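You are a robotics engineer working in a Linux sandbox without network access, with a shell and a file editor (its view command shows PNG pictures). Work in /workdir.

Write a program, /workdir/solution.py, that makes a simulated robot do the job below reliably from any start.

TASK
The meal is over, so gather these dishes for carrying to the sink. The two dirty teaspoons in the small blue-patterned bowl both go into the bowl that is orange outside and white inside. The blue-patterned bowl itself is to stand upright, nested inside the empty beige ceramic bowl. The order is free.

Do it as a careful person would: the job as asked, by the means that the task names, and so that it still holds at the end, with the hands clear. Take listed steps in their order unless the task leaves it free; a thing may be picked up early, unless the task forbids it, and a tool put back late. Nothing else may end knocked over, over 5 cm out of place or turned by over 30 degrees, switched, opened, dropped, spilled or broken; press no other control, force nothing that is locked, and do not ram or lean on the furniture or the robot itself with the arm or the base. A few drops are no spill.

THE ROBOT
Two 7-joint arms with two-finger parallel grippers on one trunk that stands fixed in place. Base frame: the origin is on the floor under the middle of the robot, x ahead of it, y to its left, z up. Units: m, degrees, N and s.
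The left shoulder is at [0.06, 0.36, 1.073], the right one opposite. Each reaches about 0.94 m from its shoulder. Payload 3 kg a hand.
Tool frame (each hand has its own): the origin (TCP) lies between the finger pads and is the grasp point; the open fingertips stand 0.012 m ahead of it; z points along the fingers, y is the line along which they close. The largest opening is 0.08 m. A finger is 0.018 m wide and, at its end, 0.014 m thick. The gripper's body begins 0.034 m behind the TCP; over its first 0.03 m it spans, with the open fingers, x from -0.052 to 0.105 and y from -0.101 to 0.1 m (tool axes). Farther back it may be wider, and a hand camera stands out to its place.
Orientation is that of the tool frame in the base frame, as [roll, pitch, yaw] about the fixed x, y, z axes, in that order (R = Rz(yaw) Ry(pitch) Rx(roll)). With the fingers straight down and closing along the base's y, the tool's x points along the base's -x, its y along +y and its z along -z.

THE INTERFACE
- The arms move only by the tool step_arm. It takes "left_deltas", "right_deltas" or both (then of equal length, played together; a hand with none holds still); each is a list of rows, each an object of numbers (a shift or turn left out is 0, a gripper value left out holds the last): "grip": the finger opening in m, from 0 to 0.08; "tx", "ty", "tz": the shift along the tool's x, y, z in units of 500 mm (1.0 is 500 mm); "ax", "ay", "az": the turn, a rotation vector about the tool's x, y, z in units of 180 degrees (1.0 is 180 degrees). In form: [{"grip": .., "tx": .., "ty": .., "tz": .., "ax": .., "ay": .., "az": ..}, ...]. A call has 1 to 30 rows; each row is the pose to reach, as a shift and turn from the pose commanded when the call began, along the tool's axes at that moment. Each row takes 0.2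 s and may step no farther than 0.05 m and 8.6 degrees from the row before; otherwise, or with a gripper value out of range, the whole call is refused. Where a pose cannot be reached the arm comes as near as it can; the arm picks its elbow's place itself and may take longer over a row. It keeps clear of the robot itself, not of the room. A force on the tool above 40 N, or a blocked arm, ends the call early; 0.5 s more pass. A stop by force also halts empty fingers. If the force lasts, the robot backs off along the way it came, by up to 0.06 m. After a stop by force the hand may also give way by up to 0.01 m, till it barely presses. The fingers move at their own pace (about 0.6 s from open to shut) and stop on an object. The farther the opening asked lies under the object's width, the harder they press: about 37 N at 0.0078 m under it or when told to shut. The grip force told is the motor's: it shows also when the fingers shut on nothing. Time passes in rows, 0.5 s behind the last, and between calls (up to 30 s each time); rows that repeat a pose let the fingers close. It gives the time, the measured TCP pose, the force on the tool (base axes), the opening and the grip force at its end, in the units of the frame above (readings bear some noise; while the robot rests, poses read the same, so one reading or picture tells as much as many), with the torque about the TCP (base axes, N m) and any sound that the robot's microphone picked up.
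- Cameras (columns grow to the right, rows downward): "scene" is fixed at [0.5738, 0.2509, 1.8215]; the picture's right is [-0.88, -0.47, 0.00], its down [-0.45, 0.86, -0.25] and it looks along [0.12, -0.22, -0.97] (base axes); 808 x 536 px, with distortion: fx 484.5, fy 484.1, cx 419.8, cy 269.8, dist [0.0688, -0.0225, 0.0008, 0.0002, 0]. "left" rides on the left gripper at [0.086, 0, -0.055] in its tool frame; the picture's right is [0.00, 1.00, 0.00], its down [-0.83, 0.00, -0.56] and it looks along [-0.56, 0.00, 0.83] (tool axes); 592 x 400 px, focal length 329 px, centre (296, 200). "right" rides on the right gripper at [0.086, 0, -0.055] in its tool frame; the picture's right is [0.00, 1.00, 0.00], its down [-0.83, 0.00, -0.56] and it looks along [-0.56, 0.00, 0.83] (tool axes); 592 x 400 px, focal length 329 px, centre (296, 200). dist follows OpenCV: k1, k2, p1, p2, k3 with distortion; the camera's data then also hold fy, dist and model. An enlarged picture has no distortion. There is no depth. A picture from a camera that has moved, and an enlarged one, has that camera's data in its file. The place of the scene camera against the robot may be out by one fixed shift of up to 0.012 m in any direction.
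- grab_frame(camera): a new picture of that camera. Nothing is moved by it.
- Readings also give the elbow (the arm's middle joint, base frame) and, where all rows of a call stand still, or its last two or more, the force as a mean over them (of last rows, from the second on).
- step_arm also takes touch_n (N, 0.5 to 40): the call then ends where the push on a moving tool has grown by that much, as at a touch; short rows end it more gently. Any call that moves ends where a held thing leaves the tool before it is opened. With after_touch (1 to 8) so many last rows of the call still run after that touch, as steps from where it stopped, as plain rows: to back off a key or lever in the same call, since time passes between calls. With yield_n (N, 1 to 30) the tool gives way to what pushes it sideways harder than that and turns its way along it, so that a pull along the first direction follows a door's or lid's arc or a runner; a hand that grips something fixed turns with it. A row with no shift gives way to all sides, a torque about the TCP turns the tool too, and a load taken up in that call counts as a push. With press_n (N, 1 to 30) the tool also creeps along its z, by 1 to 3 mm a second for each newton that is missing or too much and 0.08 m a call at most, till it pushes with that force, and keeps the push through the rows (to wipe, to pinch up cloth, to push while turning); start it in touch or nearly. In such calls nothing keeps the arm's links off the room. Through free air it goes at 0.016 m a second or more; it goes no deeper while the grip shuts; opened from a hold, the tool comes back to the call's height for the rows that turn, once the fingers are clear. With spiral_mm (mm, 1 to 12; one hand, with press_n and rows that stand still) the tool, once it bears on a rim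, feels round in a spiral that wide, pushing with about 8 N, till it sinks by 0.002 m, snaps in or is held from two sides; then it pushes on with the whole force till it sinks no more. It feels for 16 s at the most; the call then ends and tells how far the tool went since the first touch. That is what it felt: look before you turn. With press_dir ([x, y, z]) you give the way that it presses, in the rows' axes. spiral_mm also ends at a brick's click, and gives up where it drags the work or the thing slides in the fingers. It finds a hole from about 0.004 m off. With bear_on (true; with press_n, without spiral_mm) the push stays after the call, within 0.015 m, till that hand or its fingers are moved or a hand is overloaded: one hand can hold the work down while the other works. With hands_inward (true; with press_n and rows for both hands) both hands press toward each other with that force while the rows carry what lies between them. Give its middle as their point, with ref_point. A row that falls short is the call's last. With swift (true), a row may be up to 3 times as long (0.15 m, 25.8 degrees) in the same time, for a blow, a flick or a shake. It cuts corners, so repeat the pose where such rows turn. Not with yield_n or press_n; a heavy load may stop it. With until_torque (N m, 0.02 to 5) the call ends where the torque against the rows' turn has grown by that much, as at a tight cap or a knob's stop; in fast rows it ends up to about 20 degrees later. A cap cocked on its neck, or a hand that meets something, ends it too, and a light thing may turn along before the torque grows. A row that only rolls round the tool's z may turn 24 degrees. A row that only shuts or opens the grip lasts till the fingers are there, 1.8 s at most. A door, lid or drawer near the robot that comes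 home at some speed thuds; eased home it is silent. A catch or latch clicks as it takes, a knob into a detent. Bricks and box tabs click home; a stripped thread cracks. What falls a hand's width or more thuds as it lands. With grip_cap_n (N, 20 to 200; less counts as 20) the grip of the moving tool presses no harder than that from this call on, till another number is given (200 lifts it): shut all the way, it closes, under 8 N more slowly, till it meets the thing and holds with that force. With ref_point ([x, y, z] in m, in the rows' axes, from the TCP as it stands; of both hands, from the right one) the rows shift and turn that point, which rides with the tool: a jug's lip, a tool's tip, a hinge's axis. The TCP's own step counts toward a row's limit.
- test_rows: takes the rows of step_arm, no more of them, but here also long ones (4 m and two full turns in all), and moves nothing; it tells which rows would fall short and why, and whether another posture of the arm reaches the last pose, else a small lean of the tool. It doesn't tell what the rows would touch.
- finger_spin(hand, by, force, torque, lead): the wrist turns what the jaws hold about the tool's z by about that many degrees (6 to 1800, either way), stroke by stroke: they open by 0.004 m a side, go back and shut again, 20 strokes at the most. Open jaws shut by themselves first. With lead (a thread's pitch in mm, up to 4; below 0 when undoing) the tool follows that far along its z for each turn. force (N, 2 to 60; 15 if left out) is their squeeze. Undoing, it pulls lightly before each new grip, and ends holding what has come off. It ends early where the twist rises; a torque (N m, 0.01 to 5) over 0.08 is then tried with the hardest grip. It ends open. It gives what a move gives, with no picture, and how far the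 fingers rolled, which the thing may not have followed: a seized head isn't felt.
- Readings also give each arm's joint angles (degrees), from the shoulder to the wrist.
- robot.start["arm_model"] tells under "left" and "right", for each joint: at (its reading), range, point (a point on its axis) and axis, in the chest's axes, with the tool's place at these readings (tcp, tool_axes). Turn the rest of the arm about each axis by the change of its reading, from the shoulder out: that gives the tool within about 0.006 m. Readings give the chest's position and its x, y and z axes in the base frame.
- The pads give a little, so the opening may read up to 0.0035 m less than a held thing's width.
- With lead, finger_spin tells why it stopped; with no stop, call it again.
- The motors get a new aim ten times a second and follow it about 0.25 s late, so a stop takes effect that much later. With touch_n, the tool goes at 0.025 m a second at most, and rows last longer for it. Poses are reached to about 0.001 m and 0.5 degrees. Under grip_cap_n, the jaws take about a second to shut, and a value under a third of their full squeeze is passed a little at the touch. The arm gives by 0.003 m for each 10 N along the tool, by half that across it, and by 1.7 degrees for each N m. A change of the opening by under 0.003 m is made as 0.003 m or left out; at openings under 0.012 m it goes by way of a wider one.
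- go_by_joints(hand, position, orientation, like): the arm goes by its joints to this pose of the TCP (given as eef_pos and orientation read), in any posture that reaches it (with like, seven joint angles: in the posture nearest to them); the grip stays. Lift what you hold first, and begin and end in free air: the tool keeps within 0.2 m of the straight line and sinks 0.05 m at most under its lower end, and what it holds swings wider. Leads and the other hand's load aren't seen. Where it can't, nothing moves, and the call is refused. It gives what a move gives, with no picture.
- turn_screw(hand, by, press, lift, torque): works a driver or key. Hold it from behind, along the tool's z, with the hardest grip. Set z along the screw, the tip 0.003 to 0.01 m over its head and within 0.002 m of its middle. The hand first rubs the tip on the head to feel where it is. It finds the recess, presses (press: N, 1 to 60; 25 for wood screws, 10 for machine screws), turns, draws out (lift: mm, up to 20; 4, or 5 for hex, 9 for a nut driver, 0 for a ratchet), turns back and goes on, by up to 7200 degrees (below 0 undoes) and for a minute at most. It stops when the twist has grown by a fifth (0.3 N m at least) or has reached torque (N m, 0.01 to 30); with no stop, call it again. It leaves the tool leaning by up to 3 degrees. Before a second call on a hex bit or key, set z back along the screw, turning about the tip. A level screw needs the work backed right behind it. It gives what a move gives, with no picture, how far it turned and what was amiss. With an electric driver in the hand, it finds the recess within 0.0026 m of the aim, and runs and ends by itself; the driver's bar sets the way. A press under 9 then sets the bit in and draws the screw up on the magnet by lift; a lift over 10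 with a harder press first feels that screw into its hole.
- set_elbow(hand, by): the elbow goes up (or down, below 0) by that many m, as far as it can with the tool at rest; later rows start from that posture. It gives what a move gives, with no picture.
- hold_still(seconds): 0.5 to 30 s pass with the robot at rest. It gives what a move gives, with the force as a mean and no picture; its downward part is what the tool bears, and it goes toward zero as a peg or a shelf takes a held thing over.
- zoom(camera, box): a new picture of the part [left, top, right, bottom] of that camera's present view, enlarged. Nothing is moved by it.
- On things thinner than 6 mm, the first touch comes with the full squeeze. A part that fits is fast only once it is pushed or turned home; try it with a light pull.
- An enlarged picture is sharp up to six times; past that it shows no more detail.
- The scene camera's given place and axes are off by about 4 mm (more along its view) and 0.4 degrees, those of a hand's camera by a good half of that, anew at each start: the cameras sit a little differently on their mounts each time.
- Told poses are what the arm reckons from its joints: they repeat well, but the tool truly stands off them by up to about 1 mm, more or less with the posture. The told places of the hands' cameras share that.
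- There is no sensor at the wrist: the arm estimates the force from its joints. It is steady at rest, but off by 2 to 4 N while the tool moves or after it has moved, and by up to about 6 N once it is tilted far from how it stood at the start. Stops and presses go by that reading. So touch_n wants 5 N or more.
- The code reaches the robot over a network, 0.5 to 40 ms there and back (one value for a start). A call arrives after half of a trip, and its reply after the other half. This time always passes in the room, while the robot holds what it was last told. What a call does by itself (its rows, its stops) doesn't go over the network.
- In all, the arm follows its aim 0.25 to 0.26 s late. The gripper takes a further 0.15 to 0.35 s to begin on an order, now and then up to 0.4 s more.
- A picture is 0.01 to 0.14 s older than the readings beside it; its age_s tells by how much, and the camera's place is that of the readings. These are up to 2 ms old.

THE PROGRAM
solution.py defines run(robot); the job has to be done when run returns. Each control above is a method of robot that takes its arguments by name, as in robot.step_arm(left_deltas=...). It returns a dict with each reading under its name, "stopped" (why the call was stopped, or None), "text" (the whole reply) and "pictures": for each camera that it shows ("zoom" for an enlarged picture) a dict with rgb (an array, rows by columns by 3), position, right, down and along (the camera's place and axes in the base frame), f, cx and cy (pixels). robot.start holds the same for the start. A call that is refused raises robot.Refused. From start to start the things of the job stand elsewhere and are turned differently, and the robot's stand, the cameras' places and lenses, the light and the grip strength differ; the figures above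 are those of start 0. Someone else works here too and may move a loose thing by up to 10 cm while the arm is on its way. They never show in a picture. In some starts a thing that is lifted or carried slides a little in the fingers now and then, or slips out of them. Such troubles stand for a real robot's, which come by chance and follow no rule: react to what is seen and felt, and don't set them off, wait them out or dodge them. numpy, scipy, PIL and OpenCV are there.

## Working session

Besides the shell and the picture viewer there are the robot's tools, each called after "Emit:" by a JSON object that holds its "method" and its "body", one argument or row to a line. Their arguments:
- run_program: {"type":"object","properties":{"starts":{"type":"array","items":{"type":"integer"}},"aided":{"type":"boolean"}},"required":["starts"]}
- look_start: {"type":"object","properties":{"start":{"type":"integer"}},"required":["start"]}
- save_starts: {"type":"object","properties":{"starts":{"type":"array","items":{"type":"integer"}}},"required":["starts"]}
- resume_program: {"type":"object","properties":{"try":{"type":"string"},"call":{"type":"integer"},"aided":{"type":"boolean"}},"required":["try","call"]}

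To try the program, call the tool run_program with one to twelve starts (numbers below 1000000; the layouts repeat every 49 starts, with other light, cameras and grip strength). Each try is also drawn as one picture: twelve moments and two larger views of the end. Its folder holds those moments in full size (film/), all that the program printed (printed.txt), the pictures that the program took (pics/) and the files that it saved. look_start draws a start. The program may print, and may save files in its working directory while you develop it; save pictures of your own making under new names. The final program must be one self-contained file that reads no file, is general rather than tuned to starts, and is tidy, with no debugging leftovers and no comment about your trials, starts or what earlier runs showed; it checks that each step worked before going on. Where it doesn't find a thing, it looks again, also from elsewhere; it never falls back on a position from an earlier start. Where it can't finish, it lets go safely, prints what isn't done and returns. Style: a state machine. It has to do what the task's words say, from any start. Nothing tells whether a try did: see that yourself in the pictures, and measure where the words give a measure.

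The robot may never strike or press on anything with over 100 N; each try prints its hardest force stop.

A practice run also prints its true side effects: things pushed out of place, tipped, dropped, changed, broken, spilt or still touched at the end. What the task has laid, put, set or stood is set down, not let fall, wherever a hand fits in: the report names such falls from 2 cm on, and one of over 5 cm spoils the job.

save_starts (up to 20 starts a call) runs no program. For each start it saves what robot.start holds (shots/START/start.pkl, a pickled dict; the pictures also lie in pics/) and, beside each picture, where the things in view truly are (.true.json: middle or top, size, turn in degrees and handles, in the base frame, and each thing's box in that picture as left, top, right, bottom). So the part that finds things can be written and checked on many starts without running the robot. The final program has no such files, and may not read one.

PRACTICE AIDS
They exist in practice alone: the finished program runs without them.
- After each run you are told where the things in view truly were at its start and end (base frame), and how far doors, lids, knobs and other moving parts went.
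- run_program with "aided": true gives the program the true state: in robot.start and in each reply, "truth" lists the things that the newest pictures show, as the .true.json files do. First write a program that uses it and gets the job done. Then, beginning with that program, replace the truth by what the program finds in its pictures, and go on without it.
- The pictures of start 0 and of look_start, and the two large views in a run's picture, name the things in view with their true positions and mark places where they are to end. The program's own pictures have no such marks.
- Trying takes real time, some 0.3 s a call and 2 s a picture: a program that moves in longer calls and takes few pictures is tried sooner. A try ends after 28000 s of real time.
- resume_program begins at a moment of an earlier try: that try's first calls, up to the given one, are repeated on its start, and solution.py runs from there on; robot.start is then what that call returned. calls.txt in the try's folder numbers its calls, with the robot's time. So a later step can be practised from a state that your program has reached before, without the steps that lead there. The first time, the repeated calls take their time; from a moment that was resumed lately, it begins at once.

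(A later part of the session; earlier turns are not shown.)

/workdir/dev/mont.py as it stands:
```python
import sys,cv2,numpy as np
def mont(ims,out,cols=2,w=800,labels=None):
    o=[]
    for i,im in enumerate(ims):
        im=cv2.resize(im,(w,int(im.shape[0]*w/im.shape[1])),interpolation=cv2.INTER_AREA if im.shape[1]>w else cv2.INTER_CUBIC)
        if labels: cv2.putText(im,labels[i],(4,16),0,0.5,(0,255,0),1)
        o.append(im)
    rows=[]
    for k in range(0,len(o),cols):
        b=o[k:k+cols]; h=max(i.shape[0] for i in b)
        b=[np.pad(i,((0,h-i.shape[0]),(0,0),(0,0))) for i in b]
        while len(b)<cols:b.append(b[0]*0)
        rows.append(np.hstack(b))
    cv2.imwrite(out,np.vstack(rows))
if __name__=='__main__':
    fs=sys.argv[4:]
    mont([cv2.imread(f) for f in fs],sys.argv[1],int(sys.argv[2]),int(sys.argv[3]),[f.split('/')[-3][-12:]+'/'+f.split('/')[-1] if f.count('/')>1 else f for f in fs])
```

```bash
cd /workdir && cat src/f_plan.py dev/harness.py dev/build.sh dev/lib.py dev/show.py
```

```text
# ---------------------------------------------------------------- planning

def box_points(xs, ys, zs):
    return np.stack(np.meshgrid(xs, ys, zs), -1).reshape(-1, 3)


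BODY = np.vstack([box_points(np.linspace(-0.035, 0.035, 7), np.linspace(-0.102, 0.102, 19), -0.034),
                  box_points(np.linspace(-0.052, 0.105, 15), np.linspace(-0.03, 0.03, 6), -0.034)])


def finger_points(opening):
    ys = opening / 2 + np.array([0, 0.007, 0.014])
    return box_points([-0.009, 0, 0.009], np.r_[ys, -ys], np.linspace(-0.03, 0.012, 8))


def clearance(points, bowls, spoons=()):
    """The least distance from any of the points to any of the dishes."""
    distances = [bowl.distance(points).min() for bowl in bowls]
    distances += [norm(points[:, None] - spoon.outline[::2]).min() for spoon in spoons]
    return min(distances, default=1.0)


def crowding(pose, opening, bowls, spoons=(), gripped=()):
    """A cost for how near an open hand comes to things; infinite where it would hit them."""
    body, fingers = pose.apply(BODY), pose.apply(finger_points(opening))
    body_room = min(clearance(body, [*bowls, *gripped], spoons), body[:, 2].min() - TABLE)
    finger_room = clearance(fingers, bowls, spoons)
    if body_room < 0.007 or finger_room < 0.0025:
        return np.inf
    return max(0.015 - body_room, 0) / 0.002 + max(0.008 - finger_room, 0) / 0.001


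def cheapest(options, extra_cost):
    """The option of least total cost among (cost, option) pairs, or None; extra costs are slow."""
    best, least = None, np.inf
    for cost, option in sorted(options, key=lambda pair: pair[0]):
        if cost >= least:
            break
        total = cost + extra_cost(option)
        if total < least:
            best, least = option, total
    return best


Grasp = namedtuple('Grasp', 'pose opening')


def plan_spoon_grasp(arm, spoon, bowls, others):
    """A pinch across the handle's edges that the arm reaches without touching anything else."""
    options, level = [], ray(spoon.pose[3] + np.pi / 2)
    for reach, flip, roll, pitch, opening in product(
            (0.045, 0.054, 0.034, 0.02), (0, 1), range(-36, 37, 4), range(-36, 37, 12), (0.036, 0.024)):
        axes = turn(spoon.along * roll * DEG) @ turn(level * pitch * DEG)
        pose = Pose(spoon.at(reach), axes @ tool_axes(spoon.pose[3] + flip * np.pi))
        raised = max(TABLE + 0.002 - pose.apply(finger_points(opening))[:, 2].min(), 0)
        cost = ((roll / 10) ** 2 + (pitch / 15) ** 2 + abs(reach - 0.045) / 0.004 + 4 * flip
                + (0.036 - opening) / 0.004 + raised / 0.001)
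        if raised < 0.013:
            options.append((cost, Grasp(pose.shifted(UP * raised), opening)))

    def extra_cost(grasp):
        cost = arm.strain(grasp.pose, arm.above(grasp.pose))
        return cost if cost == np.inf else cost + max(
            crowding(grasp.pose.backed(back), grasp.opening, bowls, others) for back in (0, 0.02))
    return cheapest(options, extra_cost)


def plan_laying(arm, outline, bowl, bowls, lying, opening):
    """A pose that puts the head of a held spoon (its outline in the tool's frame) on the bowl's
    floor with the handle rising to the rim, beside any spoon that lies there."""
    tip, end = outline[0], outline[len(outline) // 2]
    options, heading = [], heading_and_lean(arm.pose.axes)[0]
    for swing, lane, rise, roll in product(
            range(-180, 180, 20), (0.017, -0.017), (38, 32, 44), (0, 15, -15, 28, -28)):
        axes = tool_axes(heading + swing * DEG)
        handle = axes @ (end - tip)
        along, level = ray(azimuth_of(handle), rise * DEG), ray(azimuth_of(handle) + np.pi / 2)
        axes = turn(along * roll * DEG) @ turn_between(unit(handle), along) @ axes
        place = bowl.rim - unit(along * FLAT) * 0.042 + level * lane - axes @ tip
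        place[2] = TABLE + 0.009 - (outline @ axes[2]).min()
        options.append((abs(swing) / 40 + abs(rise - 38) / 4 + abs(roll) / 5, Pose(place, axes)))

    def extra_cost(pose):
        room = min([gap(pose.apply(outline)[:, None], spoon.outline).min() for spoon in lying] + [0.004])
        cost = arm.strain(pose, pose.raised_to(CLEAR)) + (0.004 - room) / 0.001
        return cost if cost == np.inf else cost + crowding(pose, opening, bowls, lying)
    return cheapest(options, extra_cost)


def plan_bowl_grasp(arm, bowl, others, spoons):
    """A pinch on the rim, along the wall, that the arm reaches without touching anything else."""
    options, tipped = [], turn_between(UP, bowl.opening)
    for swing, lean, opening in product(range(-180, 180, 15), (16, 20, 24, 28, 32, 10), (0.035, 0.02, 0.012)):
        inward = arm.bearing(bowl.rim) + swing * DEG
        axes = tipped @ tool_axes(inward + arm.side * np.pi / 2, ray(inward) * lean * DEG)
        place = bowl.rim - tipped @ (ray(inward) * 0.056 + UP * 0.011)
        cost = (swing / 30) ** 2 + ((lean - 16) / 5) ** 2 + (0.035 - opening) / 0.003
        options.append((cost - (place[2] - bowl.rim[2]) / 0.004, Grasp(Pose(place, axes), opening)))

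    def extra_cost(grasp):
        cost = arm.strain(grasp.pose, arm.above(grasp.pose))
        return cost if cost == np.inf else cost + crowding(grasp.pose, grasp.opening, others, spoons, [bowl])
    return cheapest(options, extra_cost)


def plan_setting(arm, held, rim, others, leeway):
    """A pose that stands a held bowl upright with its rim's middle at a place, or `leeway` off
    it, away from the fingers."""
    upright, middle = turn_between(held.opening, UP) @ arm.pose.axes, arm.pose.local(held.rim)
    options = []
    for swing, lean in product(range(-180, 180, 10), (0, 6, 12)):
        axes = turn(UP * swing * DEG) @ upright
        inward = unit(axes @ middle * FLAT)
        axes = turn(np.cross(inward, UP) * lean * DEG) @ axes
        options.append((abs(swing) / 30 + lean, Pose(rim + inward * leeway - axes @ middle, axes)))

    def extra_cost(pose):
        cost = arm.strain(pose, pose.shifted(UP * 0.07))
        return cost if cost == np.inf else cost + crowding(pose, 0.013, others)
    return cheapest(options, extra_cost)


def plan_nearer_place(arms, bowl, others):
    """A free place on the table for the bowl, a short way off, that suits both arms better."""
    options = []
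    for direction, distance in product(CIRCLE[::4], (0.05, 0.08, 0.11)):
        way = bowl.rim + np.linspace(0.3, 1, 6)[:, None] * direction * distance
        room = min(gap(way, other.rim).min() - other.shape.radius for other in others)
        if room > bowl.shape.radius + 0.025 and way[-1, 0] > min(other.rim[0] for other in others):
            farthest = max(gap(way[-1], arm.shoulder) for arm in arms)
            options.append((max(farthest, 0.8) + 0.1 * distance - 0.2 * min(room, 0.14), way[-1]))
    return cheapest(options, lambda place: 0)


# ======== development harness (not part of the final program)
import pickle as _pk, sys as _sys, time as _tm
np.set_printoptions(precision=4, suppress=True, linewidth=200)
_run = run
class _Spy:
    def __init__(s, robot):
        s.r = robot; s.start = robot.start; s.Refused = robot.Refused; s.n = 0; s.last = dict(robot.start); s.T = {}; s.sp = []; s.calls=0
    def __getattr__(s, name):
        def f(**kw):
            s.calls+=1
            try: r = getattr(s.r, name)(**kw)
            except s.r.Refused as e:
                _log('   REFUSED', name, str(e)[:300]); raise
            st = _sys._getframe(1); names = []
            while st: names.append(st.f_code.co_name); st = st.f_back
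            names = [n for n in names if n in _WHERE]
            if name in ('grab_frame', 'zoom'):
                s.n += 1; c = r['pictures']['zoom' if name == 'zoom' else kw['camera']]
                if 'truth' in r:
                    for t in r['truth']:
                        if t['name'] in ('blue pattern bowl', 'orange bowl', 'cream bowl'):
                            k = t['name'].split()[0]
                            if k in s.T and norm(np.array(t['centre']) - s.T[k]) > 0.003: _log('   TRUE-MOVE', k, t['centre'], t['tilt'])
                            s.T[k] = np.array(t['centre'])
                    s.sp = [Spoon(np.r_[t['centre'], np.radians([t['yaw'], t['tilt']]), 0]) for t in r['truth'] if t['name'] == 'dirty teaspoon']
                c = dict(c); rgb = c.pop('rgb'); c['png'] = cv2.imencode('.png', rgb)[1]
                _pk.dump(dict(cam=c, truth=r.get('truth'), r={k: v for k, v in s.last.items() if k not in ('pictures', 'truth', 'arm_model')}),
                         open(f'{s.n:03d}_{kw["camera"]}_{"-".join(names[::-1])}.pkl', 'wb'))
            else:
                s.last.update(r)
                h = kw.get('hand') or ('left' if 'left_deltas' in kw else 'right')
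                snd = [l for l in r['text'].split('\n') if 'heard' in l]
                _log(f'  c{s.calls} {name[:4]} {h} t{r["t"]:.1f}', r[h + '_eef_pos'], np.round(r[h + '_joint angles']).astype(int).tolist(), 'F', r[h + '_ft_force'], 'w', r[h + '_gripper_width'], (r['stopped'] or '')[:90], snd or '')
            return r
        return f
_WHERE = {x.name.lower() for x in State} | {'inspect', 'has_moved', 'look_round', 'spoon_like_places', 'see_held_spoon', 'see_held_bowl'}
def _log(*a): print(*a, file=_F)
def _wrap(name, show):
    g = globals(); f = g[name]
    def w(*a, **k):
        t0 = _tm.time(); r = f(*a, **k); _log(f'    [{_S.n}] {name} {_tm.time()-t0:.1f}s', show(r, *a)); return r
    g[name] = w
def _berr(b): return f'{b.rim} err {gap(b.rim, _S.T[b.name])*1000:.0f}' if b.name in _S.T else str(b.rim)
def _serr(s):
    if not _S.sp: return ''
    t = min(_S.sp, key=s.apart); return f'err {((s.at(0.045)-t.at(0.045))*1000).round()} {s.apart(t)*1000:.0f}'
def _pose(p): h, l = heading_and_lean(p.axes); return f'{p.place} hd {h/DEG:.0f} lean {(l/DEG).round()}'
_wrap('spot_bowl', lambda r, c, b: f'{b.name} {SPOT} ' + (_berr(r) if r else 'NONE'))
_wrap('find_bowls', lambda r, c: {k: _berr(b) for k, b in r.items()})
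_wrap('find_spoons', lambda r, *a: f'N={len(r)} ' + ' | '.join(f'{np.round(s.parts,2)} {s.middle} {(s.pose[3:]/DEG).round()} {_serr(s)}' for s in r) + ' REST ' + ' '.join(f'{np.round(s.parts,2)} {_serr(s)}' for s in REST))
def _herr(r, s):
    if not _S.sp: return ''
    o = s[-1][1].apply(held_outline(r[0], r[1])); m = (o[0] + o[44]) / 2
    return 'miderr', ((m - min((t.middle for t in _S.sp), key=lambda c: norm(c - m))) * 1000).round()
_wrap('fit_held_spoon', lambda r, s, h, fl: (f'{r[2]:.2f} pitch {r[0][0]/DEG:.0f} (exp {h[0]/DEG:.0f}) {r[0][1:]} roll {r[1]/DEG:.0f}', _herr(r, s)))
for _n in ('plan_spoon_grasp', 'plan_bowl_grasp'): _wrap(_n, lambda r, *a: r and f'{_pose(r.pose)} open {r.opening}')
for _n in ('plan_laying', 'plan_setting'): _wrap(_n, lambda r, *a: r and _pose(r))
def _state(n):
    f = getattr(Job, n)
    def w(self):
        _log('STATE', n.upper()); r = f(self)
        if n == 'check_nest': _log('    nest', HELD)
        return r
    setattr(Job, n, w)
for _x in State:
    if _x.name != 'END': _state(_x.name.lower())
_shb = Job.see_held_bowl
def _w(self, *a):
    b = _shb(self, *a); mid = b.rim - b.opening * 0.0265
    _log(f'    [{_S.n}] held bowl {np.round(HELD[0],2)} seen lean {np.arccos(min(1,HELD[2].opening@HELD[1].opening))/DEG:.1f} tilt {b.tilt/DEG:.1f} vs expected {((b.rim-HELD[1].rim)*1000).round()} {np.arccos(min(1,b.opening@HELD[1].opening))/DEG:.1f}deg', 'err', ((mid - _S.T.get('blue', mid)) * 1000).round()); return b
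Job.see_held_bowl = _w
_ins = Job.inspect
def _w2(self, n, h):
    r = _ins(self, n, h); _log(f'    [{_S.n}] inspect {n} {HELD[0]:.2f}', _berr(HELD[1])); return r
Job.inspect = _w2
_wrap('search_bowl', lambda r, *a: f'{r[1]:.2f} {_berr(r[0])} tilt {r[0].tilt/DEG:.0f}')
_wrap('plan_nearer_place', lambda r, *a: r)
def run(robot):
    global _F, _S
    _F = open('log.txt', 'w', buffering=1); _S = _Spy(robot); t0 = _tm.time()
    import builtins
    globals()['print'] = lambda *a, **k: (builtins.print(*a, file=_F), None if k.get('file') else builtins.print(*a))
    _run(_S)
    print('real', round(_tm.time() - t0), 'robot', _S.last['t'], 'pics', _S.n)
cd /workdir; cat src/*.py > solution.py; [ "$1" = clean ] || cat dev/harness.py >> solution.py; python3 -m py_compile solution.py
import glob,pickle,json,sys,time
for f in sorted(glob.glob('/workdir/src/*.py')): exec(compile(open(f).read(),f,'exec'))
sys.path.insert(0,'/workdir/dev')
from mont import mont
np.set_printoptions(precision=4,suppress=True,linewidth=170)
NAMES={'blue':'blue pattern bowl','orange':'orange bowl','cream':'cream bowl'}
def shot(i):
    s=pickle.load(open(f'/workdir/shots/{i}/start.pkl','rb'))
    t=json.load(open(glob.glob(f'/workdir/shots/{i}/pics/*scene*.true.json')[0]))
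    return s,t
def load(f): return pickle.load(open(f,'rb'))
def tr(T,n): return [t for t in T if t['name']==n]
def bgr(p): return np.clip(p.colour[:,:,::-1],0,255).astype(np.uint8).copy()
def load(f):
    d=pickle.load(open(f,'rb'))
    if 'png' in d['cam']: d['cam']['rgb']=cv2.imdecode(d['cam'].pop('png'),1)
    return d
exec(open('/workdir/dev/lib.py').read())
d=sys.argv[1]; sel=sys.argv[4:]
fs=[f for f in sorted(glob.glob(d+'/*.pkl')) if not sel or any((s.isdigit() and int(f.split('/')[-1][:3])==int(s)) or (not s.isdigit() and s in f) for s in sel)]
mont([load(f)['cam']['rgb'][:,:,::-1].copy() for f in fs],'dev/v.png',int(sys.argv[2]),int(sys.argv[3]),[f.split('/')[-2][-7:]+'/'+f.split('/')[-1][:-4] for f in fs])
```

```bash
cd /workdir && cat src/g_job.py
```

```text
# ---------------------------------------------------------------- the job

class State(Enum):
    SURVEY = auto()
    COUNT_SPOONS = auto()
    FIND_SPOON = auto()
    SEARCH_TABLE = auto()
    GRIP_SPOON = auto()
    LAY_SPOON = auto()
    CHECK_NEST = auto()
    FIND_BOWL = auto()
    GRIP_BOWL = auto()
    SET_BOWL = auto()
    FINAL_CHECK = auto()
    RECOVER = auto()
    FINISH = auto()
    END = auto()


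MOST_VISITS = 14
NESTED_RIM = TABLE + 0.060


class Job:
    """The state machine: each state has a method of its name that gives the next state."""

    def __init__(self, robot):
        self.robot, readings = robot, dict(robot.start)
        self.left, self.right = Arm(robot, 'left', readings), Arm(robot, 'right', readings)
        self.arm, self.watcher = self.right, self.left
        self.visits = Counter()
        self.bowls = {}
        self.bias = {}  # by hand and bowl: where that hand's camera sees the bowl, less where it is
        self.laid, self.loose = [], []  # the spoons seen in the orange bowl, and those seen elsewhere
        self.grasp = self.hold = None  # where the held thing was taken, and how a spoon sits
        self.released_at = None  # where the fingers last parted with something
        self.nearer_place = None  # set while the blue bowl is being brought within reach
        self.spoons_settled = self.nested = False

    def run(self):
        state = State.SURVEY
        while state is not State.END:
            self.visits[state] += 1
            if self.visits[state] > MOST_VISITS:
                state = State.FINISH
            try:
                state = getattr(self, state.name.lower())()
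            except Slipped:
                print(f'In {state.name}, the held thing slipped out of the fingers.')
                self.released_at = self.arm.pose.place
                state = State.RECOVER
            except (Stuck, self.robot.Refused) as trouble:
                print(f'In {state.name}, {trouble}.')
                state = State.RECOVER

    # -- looking

    def work_with(self, arm):
        self.arm, self.watcher = arm, self.left if arm is self.right else self.right
        self.watcher.travel(self.watcher.station())

    def others(self, name):
        return [bowl for bowl in self.bowls.values() if bowl.name != name]

    def has_moved(self, name):
        """Whether a bowl has left its place; follows it there. The hands stay where they are."""
        bowl = self.bowls[name]
        for arm in (self.watcher, self.arm):
            seen = spot_bowl(arm.look(bowl.rim, 0.2), bowl)
            if seen:
                seen = seen.shifted(-self.bias.get((arm.hand, name), 0))
                moved = gap(seen.rim, bowl.rim) > (0.008 if (arm.hand, name) in self.bias else 0.015)
                if moved:
                    self.bowls[name] = seen
                return moved
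        raise Stuck(f'the {name} bowl is out of sight')

    def look_round(self, place, half):
        """Pictures of a place from three spots above it."""
        cameras, target = [], at_height(place, TABLE + 0.035)
        for pose in self.arm.views(target):
            self.arm.travel(pose)
            cameras.append(self.arm.look(target, half + 0.02))
        return cameras

    def inspect(self, name, half):
        """Measures a bowl's place from above, lets the watcher note it too, and gives the pictures."""
        for _ in range(3):
            bowl = self.bowls[name]
            cameras = self.look_round(bowl.rim, half)
            fit, match = fit_bowl(cameras, bowl, 0.007)
            watched = spot_bowl(self.watcher.look(bowl.rim, 0.2), fit if match > 0.45 else bowl)
            HELD[:] = [match, fit]
            if match > 0.45 and (watched is None or gap(watched.rim, fit.rim) < 0.015):
                self.bowls[name] = fit
                if watched:
                    self.bias[self.watcher.hand, name] = watched.rim - fit.rim
                return cameras
            self.bowls[name] = watched or spot_bowl(cameras[-1], bowl) or bowl
        raise Stuck(f'the {name} bowl is not where it was seen')

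    def spoons_astray(self, cameras, place):
        spoons = find_spoons(cameras, place, 0.125, self.bowls.values())
        return [spoon for spoon in spoons if not self.bowls['orange'].holds(spoon.outline)]

    def spoon_like_places(self):
        """Places on the table where the scene camera shows something like a spoon, best first."""
        self.arm.travel(self.arm.station())
        shapes = []
        for x, y in product((-0.17, 0.05), (-0.42, -0.2, 0.02, 0.24)):
            middle = at_height(self.bowls['blue'].rim + [x, y, 0], TABLE + 0.01)
            camera = close_up(self.robot, 'scene', self.robot.start['pictures']['scene'], middle, 0.2)
            shapes += spoon_shapes(Patch(camera, middle, 0.19, 0.0011), 6)
        places = [self.bowls['orange'].rim]
        for _, tip, end in sorted(shapes, key=lambda shape: -shape[0]):
            if gap(np.array(places), (tip + end) / 2).min() > 0.06:
                places.append((tip + end) / 2)
        return places[1:6]

    def see_held_spoon(self):
        return self.watcher.look(self.arm.pose.place - UP * 0.03, 0.14), self.arm.pose

    def see_held_bowl(self):
        """How the blue bowl hangs in the fingers: as its wall has it, unless it is seen to lean."""
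        pose, side = self.arm.pose, self.arm.side
        expected = Bowl('blue', pose.apply(np.array([0, side * 0.0565, 0.005])),
                        pose.axes @ unit([0, side * 0.29, -0.96]))
        camera = self.watcher.look(expected.rim, 0.11)
        _, plain = fit_bowl([camera], expected, 0.005, 0.004)
        leaning, match = fit_bowl([camera], expected, 0.005, 0.004, 0.2)
        HELD[:] = [(plain, match), expected, leaning]
        if match < max(plain + 0.06, 0.35):
            return expected
        swung = turn_between(expected.opening, leaning.opening)
        return Bowl('blue', pose.place + swung @ (expected.rim - pose.place), leaning.opening)

    # -- handling

    def pinch(self, grasp, widest):
        """Closes in on a grasp in stages, as long as the blue bowl stays put and nothing is in the
        way, and shuts the fingers. Tells whether they hold something; if not, backs away."""
        arm = self.arm
        arm.travel(arm.above(grasp.pose))
        arm.glide(grasp.pose.backed(0.065), grip=grasp.opening)
        for back in (0.03, 0):
            if self.has_moved('blue') or arm.glide(grasp.pose.backed(back), 0.005, touch_n=9):
                break
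        else:
            if not self.has_moved('blue'):
                arm.grip(0)
                if 0.001 < arm.width < widest:
                    arm.holding, self.grasp = True, grasp
                    return True
                arm.grip(grasp.opening)
        arm.glide(grasp.pose.backed(0.065))
        return False

    def let_go(self, opening):
        self.arm.grip(opening)
        self.released_at = self.arm.pose.place
        self.arm.glide(self.arm.pose.backed(0.06), 0.012)

    def put_back(self):
        """Lowers what is held to where it was taken, and lets go."""
        arm = self.arm
        arm.rise()
        arm.glide(arm.above(self.grasp.pose))
        arm.glide(self.grasp.pose.shifted(UP * 0.08))
        arm.glide(self.grasp.pose, 0.005, touch_n=6)
        self.let_go(arm.width + 0.01)

    def bring_bowl_nearer(self):
        """Plans to move the blue bowl to where both hands reach it, with whichever hand can."""
        blue = self.bowls['blue']
        self.nearer_place = plan_nearer_place((self.left, self.right), blue, self.others('blue'))
        if self.nearer_place is None:
            raise Stuck('there is no room to bring the blue bowl nearer')
        self.work_with(min(self.left, self.right, key=lambda arm: gap(arm.shoulder, blue.rim)))
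        return State.FIND_BOWL

    # -- states

    def survey(self):
        """Finds the bowls from above the table, or else from the hands' stations."""
        for arm in (self.arm, self.watcher):
            arm.travel(arm.station())
        found = {}
        for source in ('scene', 'left', 'right'):
            if len(found) < len(SHAPES):
                found = {**find_bowls(self.robot.grab_frame(camera=source)['pictures'][source]), **found}
        for name, bowl in found.items():
            self.bowls[name] = spot_bowl(self.left.look(bowl.rim, 0.2), bowl) or bowl
        if len(self.bowls) < len(SHAPES):
            return State.SURVEY
        return State.CHECK_NEST if self.spoons_settled else State.COUNT_SPOONS

    def count_spoons(self):
        self.work_with(self.right)
        cameras, bowl = self.inspect('orange', 0.1), self.bowls['orange']
        spoons = find_spoons(cameras, bowl.rim, 0.1, self.bowls.values())
        self.laid = [spoon for spoon in spoons if bowl.holds(spoon.outline)]
        self.spoons_settled = len(self.laid) == 2
        return State.CHECK_NEST if self.spoons_settled else State.FIND_SPOON

    def find_spoon(self):
        self.work_with(self.right)
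        cameras = self.inspect('blue', 0.125)
        self.loose = self.spoons_astray(cameras, self.bowls['blue'].rim)
        return State.GRIP_SPOON if self.loose else State.SEARCH_TABLE

    def search_table(self):
        """Looks for a stray spoon: under where the fingers lost it, then all over the table."""
        def places():
            if self.released_at is not None:
                yield self.released_at
            yield from self.spoon_like_places()

        for place in places():
            self.loose = self.spoons_astray(self.look_round(place, 0.125), place)
            if self.loose:
                return State.GRIP_SPOON
        self.spoons_settled = self.visits[State.SEARCH_TABLE] > 1
        return State.CHECK_NEST if self.spoons_settled else State.COUNT_SPOONS

    def grip_spoon(self):
        arm, spoon = self.arm, self.loose[0]
        grasp = plan_spoon_grasp(arm, spoon, self.bowls.values(), self.loose[1:])
        if grasp is None:
            return self.bring_bowl_nearer()
        if not self.pinch(grasp, 0.016):
            return State.FIND_SPOON
        along = spoon.along @ arm.pose.axes
        reach = (arm.pose.place - spoon.middle) @ spoon.along
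        self.hold = np.array([np.arctan2(-along[2], along[0]), reach, 0])
        arm.glide(arm.pose.shifted(UP * 0.05), 0.012)
        return State.LAY_SPOON

    def lay_spoon(self):
        """Shows the spoon to the watcher over the orange bowl, then lowers it in and lets go."""
        arm, bowl = self.arm, self.bowls['orange']
        handle = azimuth_of(bowl.rim - self.watcher.pose.place) - np.pi / 2
        hover = Pose(bowl.rim + ray(handle) * 0.05, tool_axes(handle + np.pi * (np.cos(self.hold[0]) < 0)))
        hover = hover.raised_to(CLEAR)
        while gap(hover.place, arm.shoulder) > 0.76:
            hover = arm.above(hover)
        arm.rise()
        sightings = []
        for pose in (hover.shifted(UP * 0.025), hover):
            arm.glide(pose)
            sightings.append(self.see_held_spoon())
        if self.has_moved('orange'):
            return State.LAY_SPOON
        hold, roll, match = fit_held_spoon(sightings, self.hold, arm.width < 0.006)
        if match > 0.3:
            self.hold = hold
        opening = arm.width + 0.009
        goal = plan_laying(arm, held_outline(self.hold, roll), bowl, self.bowls.values(), self.laid, opening)
        if goal is None:
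            raise Stuck('the orange bowl is out of reach')
        arm.glide(goal.raised_to(CLEAR))
        arm.glide(goal.shifted(UP * 0.04), 0.015)
        if self.has_moved('orange'):
            return State.LAY_SPOON
        arm.glide(goal, 0.005, touch_n=6)
        if self.has_moved('orange'):
            return State.LAY_SPOON
        self.let_go(opening)
        return State.COUNT_SPOONS

    def check_nest(self):
        self.work_with(self.left)
        cameras, cream = self.inspect('cream', 0.11), self.bowls['cream']
        blue, match = fit_bowl(cameras, Bowl('blue', at_height(cream.rim, NESTED_RIM)), 0.007, 0.003, 0.08)
        self.nested = (match > 0.45 and gap(blue.rim, cream.rim) < 0.016 and blue.tilt < 10 * DEG
                       and blue.rim[2] < NESTED_RIM + 0.008)
        HELD[:] = [match, blue.rim - cream.rim, blue.tilt / DEG]
        return State.FINAL_CHECK if self.nested else State.FIND_BOWL

    def find_bowl(self):
        """Measures how the blue bowl stands, or how it leans if it doesn't stand on the table."""
        try:
            cameras = self.inspect('blue', 0.125)
        except Stuck:
            cameras = self.look_round(self.bowls['blue'].rim, 0.15)
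            blue, match = search_bowl(cameras, 'blue', self.bowls['blue'].rim)
            if match < 0.4:
                raise
            self.bowls['blue'] = blue
        self.loose = self.spoons_astray(cameras, self.bowls['blue'].rim)
        return State.GRIP_BOWL

    def grip_bowl(self):
        grasp = plan_bowl_grasp(self.arm, self.bowls['blue'], self.others('blue'), self.loose)
        if grasp is None and self.nearer_place is None:
            return self.bring_bowl_nearer()
        if grasp is None:
            raise Stuck('the blue bowl is out of reach')
        if not self.pinch(grasp, 0.009):
            return State.FIND_BOWL
        self.arm.glide(self.arm.pose.shifted(UP * (0.07 if self.nearer_place is None else 0.03)), 0.012)
        return State.SET_BOWL

    def set_bowl(self):
        """Carries the blue bowl to the beige one, or to its nearer place, and lowers it till it stands."""
        arm, nesting = self.arm, self.nearer_place is None
        rim = at_height(self.bowls['cream'].rim, NESTED_RIM) if nesting else self.nearer_place
        others = [self.bowls['orange']] if nesting else self.others('blue')
        for height in (0.064, 0.064, 0.02) if nesting else (0.025,):
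            if height > 0.02:
                goal = plan_setting(arm, self.see_held_bowl(), rim, others, 0.004 * nesting)
            if goal is None:
                raise Stuck('there is no way to set the blue bowl down')
            arm.glide(goal.shifted(UP * height), 0.018)
            if nesting and self.has_moved('cream'):
                arm.glide(goal.shifted(UP * 0.064), 0.018)
                return State.SET_BOWL
        arm.glide(goal.shifted(-UP * 0.006), 0.004, touch_n=6)
        arm.holding = False
        arm.glide(arm.pose.shifted(unit((rim - arm.pose.place) * FLAT) * 0.002), grip=0.013)
        self.let_go(0.013)
        self.bowls['blue'], self.nearer_place = Bowl('blue', rim), None
        return State.CHECK_NEST if self.spoons_settled else State.FIND_SPOON

    def final_check(self):
        """With both hands clear, looks whether the two filled bowls stand as they were checked."""
        self.work_with(self.right)
        self.arm.travel(self.arm.station())
        if len(self.laid) == 2 and self.has_moved('orange'):
            return State.COUNT_SPOONS
        self.work_with(self.left)
        return State.CHECK_NEST if self.has_moved('cream') else State.FINISH

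    def recover(self):
        if self.arm.holding:
            self.put_back()
        self.nearer_place = None
        return State.SURVEY

    def finish(self):
        """Lets go of anything held, clears the hands away and tells what isn't done."""
        try:
            if self.arm.holding:
                self.put_back()
            for arm in (self.arm, self.watcher):
                arm.travel(arm.station())
        except (Stuck, Slipped, self.robot.Refused):
            print('Not done: the hands could not be cleared away.')
        if len(self.laid) < 2:
            print(f'Not done: {len(self.laid)} of the 2 teaspoons seen in the orange bowl.')
        if not self.nested:
            print('Not done: the blue bowl is not seen nested in the beige bowl.')
        if len(self.laid) == 2 and self.nested:
            print('Done: both teaspoons are in the orange bowl and the blue bowl is nested.')
        return State.END
HELD=[]

def run(robot):
    Job(robot).run()
```

```bash
cd /workdir && ls runs | tail -20; for s in 12 22; do echo == $s; cut -c1-200 runs/009_start$s/log.txt | sed 's/ \+/ /g' | head -60; done
```

```text
007_start17
007_start18
007_start19
007_start20
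007_start21
007_start22
007_start5
007_start8
008_start0
008_start2
009_start11
009_start12
009_start14
009_start17
009_start20
009_start22
009_start23
009_start26
009_start5
009_start8
== 12
STATE SURVEY
 c1 go_b right t1.9 [0.4408, -0.2312, 1.2478] [14, -38, 0, 133, 13, 69, -41] F [0.2, -1.4, -1.4] w 0.0801 
 c2 go_b left t4.2 [0.4399, 0.2318, 1.2476] [14, -38, 0, 134, 13, 69, -41] F [-2.3, -1.7, 1.9] w 0.0801 
 [1] find_bowls 0.7s {'blue': '[ 0.8 -0.052 0.803] err 8', 'cream': '[0.67 0.144 0.801] err 10', 'orange': '[ 0.752 -0.38 0.825] err 6'}
 [2] spot_bowl 1.0s blue [0.59, (0.2, 0.29), (0.13, 0.27)] [ 0.798 -0.0553 0.803 ] err 5
 [3] spot_bowl 1.4s cream [0.72, (0.74, 0.57), (0.73, 0.35), (0.21, 0.33)] [0.6738 0.1374 0.801 ] err 4
 [4] spot_bowl 1.1s orange [0.59, (0.17, 0.27), (0.18, 0.23)] [ 0.7545 -0.3852 0.825 ] err 4
STATE COUNT_SPOONS
 c7 go_b right t9.5 [0.7229, -0.2848, 0.9704] [15, 33, 1, 88, -35, 74, -58] F [0.4, 0.1, 0.9] w 0.0801 
 c9 go_b right t10.9 [0.8012, -0.3362, 0.9758] [8, 45, 1, 67, -29, 76, -70] F [-0.7, 0.4, -0.8] w 0.0801 
 c11 go_b right t12.5 [0.7189, -0.3896, 0.9783] [3, 26, 1, 97, -30, 63, -69] F [-0.1, -0.1, 0.4] w 0.0801 
 [8] spot_bowl 2.2s orange [0.59, (0.6, 0.69), (0.18, 0.26), (0.18, 0.23)] [ 0.7535 -0.3857 0.825 ] err 3
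 [8] inspect orange 0.74 [ 0.751 -0.3833 0.825 ] err 3
 [8] find_spoons 9.4s N=0 REST [0.26 0.39] err [ -13. -271. 33.] 283
STATE FIND_SPOON
 c14 go_b right t21.0 [0.7023, -0.0296, 0.9722] [26, 26, 0, 110, -11, 12, -166] F [-0.8, -2.7, 0.4] w 0.0801 
 c16 go_b right t22.4 [0.7893, -0.0599, 0.9782] [20, 37, 3, 87, -3, 30, -178] F [-1.1, -0.4, 1.2] w 0.0801 
 c18 go_b right t24.6 [0.7489, -0.1407, 0.9728] [15, 26, 3, 110, 7, 12, -191] F [1.0, -0.3, 0.4] w 0.0801 
 [12] spot_bowl 1.1s blue [0.59, (0.1, 0.29), (0.21, 0.28)] [ 0.7978 -0.0555 0.803 ] err 5
 [12] inspect blue 0.69 [ 0.7975 -0.0596 0.803 ] err 3
 [12] find_spoons 13.6s N=2 [0.6 0.62] [ 0.7825 -0.0901 0.788 ] [-105. 23. 2.] err [-3. 1. -3.] 5 | [0.49 0.65] [ 0.8132 -0.0908 0.7903] [-65. 26. -10.] err [-3. -0. -2.] 5 REST 
STATE GRIP_SPOON
 [12] plan_spoon_grasp 1.2s [ 0.7718 -0.1302 0.8056] hd -105 lean [ 0. 0. -0.] open 0.036
 c21 go_b right t33.9 [0.753, -0.1353, 0.9601] [18, 38, 0, 79, 0, 63, -57] F [-2.6, -1.4, -0.8] w 0.0801 
 c22 step right t36.5 [0.7718, -0.1306, 0.8705] [18, 49, 0, 74, 0, 57, -57] F [0.2, -1.2, -0.9] w 0.0357 
 [13] spot_bowl 1.8s blue [0.59, (0.18, 0.3), (0.19, 0.29)] [ 0.8005 -0.0548 0.803 ] err 5
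 c24 step right t39.1 [0.772, -0.1309, 0.8355] [18, 52, 0, 73, 0, 55, -57] F [0.0, -0.6, 2.0] w 0.0357 
 [14] spot_bowl 1.2s blue [0.55, (0.2, 0.29), (0.11, 0.27)] [ 0.7999 -0.0551 0.803 ] err 5
 c26 step right t41.3 [0.7722, -0.1291, 0.8064] [17, 56, 1, 72, 0, 52, -57] F [-0.4, -0.4, 0.6] w 0.0357 
 [15] spot_bowl 0.5s blue [0.55, (0.18, 0.29), (0.08, 0.28)] [ 0.7998 -0.055 0.803 ] err 5
 c28 step right t42.9 [0.7718, -0.1294, 0.806] [17, 55, 1, 73, 0, 51, -57] F [0.3, 0.4, 0.3] w 0.0115 
 c29 step right t44.5 [0.7718, -0.1294, 0.8556] [17, 50, 1, 74, 0, 55, -57] F [-1.1, -1.4, -2.1] w 0.0115 
STATE LAY_SPOON
 c30 step right t46.1 [0.7529, -0.1356, 0.9607] [17, 38, 2, 79, -1, 62, -57] F [-1.5, -1.4, -1.3] w 0.0115 
 c31 step right t49.1 [0.7068, -0.4059, 0.986] [5, 22, -10, 101, 5, 57, -34] F [0.0, 0.4, -1.5] w 0.0115 
 c33 step right t50.1 [0.7067, -0.4059, 0.9595] [5, 24, -10, 103, 5, 54, -34] F [-0.6, 0.4, -0.4] w 0.0115 
 [18] spot_bowl 4.3s orange [0.55, (0.56, 0.69), (0.17, 0.26), (0.18, 0.23)] [ 0.7537 -0.3856 0.825 ] err 3
 [18] fit_held_spoon 3.9s ('0.71 pitch 23 (exp 23) [0.0456 0.001 ] roll 0', ('miderr', array([ 1., 1., -0.])))
 [18] plan_laying 0.5s [ 0.7204 -0.418 0.8387] hd -153 lean [-18. -9. -0.]
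 c36 step right t53.6 [0.7199, -0.4175, 0.9609] [7, 38, -12, 78, -3, 82, -30] F [-1.3, -1.0, -0.6] w 0.0115 
 c37 step right t55.3 [0.7208, -0.4181, 0.8782] [7, 44, -13, 80, -1, 74, -30] F [-0.7, 0.1, -1.2] w 0.0115 
 [19] spot_bowl 1.0s orange [0.54, (0.52, 0.48), (0.17, 0.26), (0.17, 0.22)] [ 0.7534 -0.3857 0.825 ] err 2
 c39 step right t58.3 [0.7204, -0.4181, 0.8386] [7, 48, -13, 81, -1, 70, -30] F [-1.4, -0.5, 0.5] w 0.0115 
 [20] spot_bowl 0.9s orange [0.46, (0.46, 0.5), (0.17, 0.26), (0.18, 0.22)] [ 0.7479 -0.3761 0.825 ] err 10
STATE LAY_SPOON
 c41 step right t60.8 [0.6993, -0.4159, 0.9595] [8, 34, -13, 85, -3, 80, -30] F [0.4, -1.2, -1.8] w 0.0115 
 c42 step right t62.1 [0.7016, -0.3962, 0.9847] [7, 21, -11, 103, 4, 56, -33] F [-2.2, -0.5, -1.2] w 0.0115 
 c44 step right t62.9 [0.7007, -0.3959, 0.9607] [6, 23, -11, 104, 5, 53, -33] F [0.5, -0.7, 0.1] w 0.0115 
 [23] spot_bowl 3.2s orange [0.53, (0.17, 0.25), (0.15, 0.22)] [ 0.7536 -0.3859 0.825 ] err 3
STATE LAY_SPOON
 c47 step right t64.6 [0.7066, -0.4059, 0.985] [6, 22, -11, 101, 5, 57, -34] F [-2.6, 0.0, -1.1] w 0.0115 
 c49 step right t65.6 [0.7063, -0.4066, 0.9593] [5, 24, -11, 103, 5, 53, -34] F [-0.5, -0.5, 0.9] w 0.0115 
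 [26] spot_bowl 3.0s orange [0.54, (0.54, 0.69), (0.17, 0.26), (0.18, 0.23)] [ 0.7536 -0.3858 0.825 ] err 3
 [26] fit_held_spoon 4.4s ('0.69 pitch 23 (exp 23) [0.0458 0.0013] roll 0', ('miderr', array([ 2., 2., -1.])))
 [26] plan_laying 0.4s [ 0.7199 -0.4182 0.8386] hd -153 lean [-18. -9. -0.]
 c52 step right t69.0 [0.7202, -0.4178, 0.9611] [7, 39, -13, 77, -2, 82, -30] F [0.2, -0.8, 0.3] w 0.0115 
 c53 step right t70.9 [0.7203, -0.4186, 0.878] [8, 44, -14, 81, -1, 73, -30] F [-0.7, 0.9, -0.8] w 0.0115 
 [27] spot_bowl 2.3s orange [0.54, (0.55, 0.49), (0.17, 0.26), (0.18, 0.22)] [ 0.7543 -0.3857 0.825 ] err 3
 c55 step right t73.8 [0.7204, -0.4178, 0.8383] [7, 47, -13, 81, 0, 70, -30] F [-1.1, 0.2, 1.0] w 0.0115 
 [28] spot_bowl 2.9s orange [0.46, (0.47, 0.48), (0.17, 0.26), (0.18, 0.23)] [ 0.7476 -0.3766 0.825 ] err 10
== 22
STATE SURVEY
 c1 go_b right t2.1 [0.4406, -0.232, 1.2472] [14, -38, 0, 133, 13, 69, -42] F [0.1, 0.1, -0.1] w 0.08 
 c2 go_b left t4.3 [0.4421, 0.2323, 1.2475] [14, -38, 0, 133, 13, 69, -42] F [0.2, 1.0, -0.9] w 0.08 
 [1] find_bowls 0.5s {'blue': '[ 0.758 -0.048 0.803] err 14', 'cream': '[0.628 0.316 0.801] err 16', 'orange': '[ 0.606 -0.438 0.825] err 18'}
 [2] spot_bowl 1.0s blue [0.61, (0.61, 0.6), (0.13, 0.25), (0.1, 0.25)] [ 0.7458 -0.0596 0.803 ] err 4
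 [3] spot_bowl 1.8s cream [0.28, (0.28, 0.25), (0.19, 0.17), (0.08, 0.1)] NONE
 [4] spot_bowl 1.8s orange [0.38, (0.38, 0.67), (0.08, 0.22), (0.12, 0.22)] [ 0.5904 -0.4452 0.825 ] err 7
STATE COUNT_SPOONS
 c7 go_b right t8.9 [0.5718, -0.3429, 0.9712] [11, 9, 1, 124, -36, 67, -48] F [-1.4, 0.0, 0.4] w 0.08 
 c9 go_b right t9.9 [0.6431, -0.4029, 0.9763] [5, 16, -2, 112, -31, 62, -61] F [-1.7, -0.3, 0.2] w 0.08 
 c11 go_b right t11.2 [0.5553, -0.4467, 0.9781] [1, 2, -4, 132, -32, 54, -63] F [0.6, -1.0, 0.4] w 0.08 
 [8] spot_bowl 2.9s orange [0.4, (0.37, 0.67), (0.12, 0.23), (0.1, 0.22)] [ 0.5942 -0.4603 0.825 ] err 9
 [8] inspect orange 0.67 [ 0.5901 -0.4512 0.825 ] err 4
 [8] find_spoons 9.8s N=0 REST [0.21 0.41] err [-260. -272. 13.] 536
STATE FIND_SPOON
 c14 go_b right t18.8 [0.656, 0.0084, 0.9695] [39, 40, 1, 78, -36, 78, -61] F [-0.4, -0.7, -0.5] w 0.08 
 c16 go_b right t20.4 [0.7491, -0.0038, 0.9756] [33, 57, 2, 47, -29, 84, -74] F [0.1, -0.8, -0.5] w 0.08 
 c18 go_b right t22.2 [0.6983, -0.0881, 0.9775] [28, 32, 1, 88, -29, 66, -71] F [-0.3, -0.6, -0.2] w 0.08 
 [12] spot_bowl 0.5s blue [0.59, (0.08, 0.27), (0.13, 0.27)] [ 0.7456 -0.0596 0.803 ] err 4
 [12] inspect blue 0.67 [ 0.7468 -0.0583 0.803 ] err 4
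 [12] find_spoons 9.7s N=2 [0.52 0.56] [ 0.7318 -0.0907 0.7918] [-104. 23. 1.] err [-3. 0. 1.] 4 | [0.38 0.69] [ 0.7627 -0.0909 0.7901] [-64. 26. -12.] err [-3. 0. -2.] 6 REST 
STATE GRIP_SPOON
 [12] plan_spoon_grasp 1.8s [ 0.7219 -0.1308 0.8097] hd -104 lean [ 0. 0. -0.] open 0.036
 c21 go_b right t29.4 [0.7032, -0.1367, 0.96] [18, 29, 1, 94, -1, 57, -56] F [-0.5, 0.1, 0.0] w 0.08 
 c22 step right t30.7 [0.7222, -0.1307, 0.8752] [18, 40, 1, 90, -1, 50, -56] F [-1.2, 0.5, -0.5] w 0.0358 
 [13] spot_bowl 1.4s blue [0.55, (0.11, 0.29), (0.09, 0.28)] [ 0.7458 -0.0595 0.803 ] err 4
 c24 step right t33.3 [0.7217, -0.1307, 0.8395] [18, 43, 2, 90, -1, 47, -56] F [-0.4, 0.5, 0.7] w 0.0358 
 [14] spot_bowl 1.8s blue [0.55, (0.57, 0.26), (0.17, 0.23)] [ 0.7458 -0.0594 0.803 ] err 4
 c26 step right t35.4 [0.7218, -0.1307, 0.8098] [18, 46, 2, 90, -2, 44, -56] F [-0.9, -0.2, 1.5] w 0.0358 
 [15] spot_bowl 0.8s blue [0.52, (0.09, 0.27), (0.16, 0.25)] [ 0.7458 -0.0593 0.803 ] err 4
 c28 step right t37.0 [0.7218, -0.1309, 0.8099] [18, 46, 2, 90, -2, 44, -56] F [-0.7, -0.7, 1.5] w 0.0111 
 c29 step right t38.6 [0.7216, -0.1312, 0.8598] [18, 41, 2, 90, -2, 49, -56] F [-1.4, 0.0, -0.9] w 0.0111 
STATE LAY_SPOON
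 c30 step right t40.1 [0.7025, -0.1382, 0.9592] [17, 29, 3, 94, -2, 57, -56] F [-0.7, -0.8, -0.4] w 0.0111 
 c31 step right t43.6 [0.5423, -0.4618, 0.9839] [2, -3, -14, 136, -1, 46, -24] F [-0.2, 0.0, 0.3] w 0.0109 
 c33 step right t44.3 [0.5407, -0.462, 0.9604] [2, 0, -14, 137, 0, 44, -24] F [0.0, 0.1, -0.2] w 0.0109 
 [18] spot_bowl 2.8s orange [0.39, (0.38, 0.67), (0.13, 0.22), (0.09, 0.22)] [ 0.5943 -0.4603 0.825 ] err 9
 [18] fit_held_spoon 4.4s ('0.60 pitch 24 (exp 23) [ 0.0392 -0.0028] roll 0', ('miderr', array([-4., 0., 3.])))
 [18] plan_laying 0.2s [ 0.5511 -0.477 0.8284] hd -168 lean [-14. -3. -0.]
 c36 step right t47.5 [0.5513, -0.4773, 0.9603] [2, 8, -14, 124, -4, 61, -22] F [-0.6, 0.2, 1.5] w 0.0109 
 c37 step right t49.4 [0.5511, -0.4771, 0.8678] [4, 18, -16, 127, -1, 49, -23] F [-0.9, -0.4, 0.6] w 0.0109 
 [19] spot_bowl 2.7s orange [0.38, (0.39, 0.49), (0.12, 0.24), (0.11, 0.22)] [ 0.5902 -0.4452 0.825 ] err 7
STATE LAY_SPOON
 c39 step right t51.5 [0.5312, -0.4718, 0.9595] [5, 5, -17, 128, -5, 60, -21] F [0.1, -0.1, -0.4] w 0.0109 
 c40 step right t52.6 [0.5378, -0.4466, 0.9853] [6, -4, -16, 137, -2, 47, -21] F [-0.3, -0.5, 0.1] w 0.0109 
 c42 step right t53.5 [0.5374, -0.4466, 0.9599] [6, -2, -16, 138, 0, 43, -22] F [-0.4, 0.2, 1.1] w 0.0109 
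 [22] spot_bowl 0.8s orange [0.38, (0.37, 0.66), (0.13, 0.24), (0.09, 0.23)] [ 0.5944 -0.4599 0.825 ] err 9
STATE LAY_SPOON
 c45 step right t55.0 [0.5415, -0.4616, 0.985] [5, -3, -17, 135, -1, 48, -23] F [-1.2, -0.1, 0.0] w 0.0109 
 c47 step right t56.0 [0.5415, -0.4615, 0.9599] [5, 0, -17, 137, 0, 43, -24] F [-1.3, -1.1, 0.1] w 0.0109 
 [25] spot_bowl 1.2s orange [0.4, (0.37, 0.67), (0.08, 0.22), (0.12, 0.22)] [ 0.5945 -0.4599 0.825 ] err 9
 [25] fit_held_spoon 2.0s ('0.60 pitch 23 (exp 24) [ 0.0389 -0.004 ] roll 0', ('miderr', array([-5., -0., 2.])))
 [25] plan_laying 0.3s [ 0.5522 -0.4765 0.8292] hd -168 lean [-14. -3. -0.]
 c50 step right t59.0 [0.5518, -0.476, 0.9602] [5, 8, -17, 123, -4, 62, -22] F [-0.6, -1.0, -0.5] w 0.0109 
 c51 step right t60.9 [0.5527, -0.4764, 0.8693] [4, 18, -15, 126, -2, 50, -23] F [-0.5, -0.6, 1.6] w 0.0109 
 [26] spot_bowl 1.6s orange [0.38, (0.37, 0.49), (0.12, 0.23), (0.11, 0.22)] [ 0.5906 -0.4449 0.825 ] err 7
STATE LAY_SPOON
 c53 step right t63.0 [0.5335, -0.4723, 0.9599] [4, 5, -16, 128, -5, 60, -21] F [-0.5, -0.4, 0.4] w 0.0109 
 c54 step right t64.1 [0.5375, -0.4456, 0.9855] [5, -4, -15, 137, -2, 47, -21] F [-1.1, -0.3, -0.6] w 0.0108 
 c56 step right t65.1 [0.5372, -0.4469, 0.9606] [5, -2, -15, 138, -1, 43, -22] F [-0.8, 0.2, 0.7] w 0.0108 
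```

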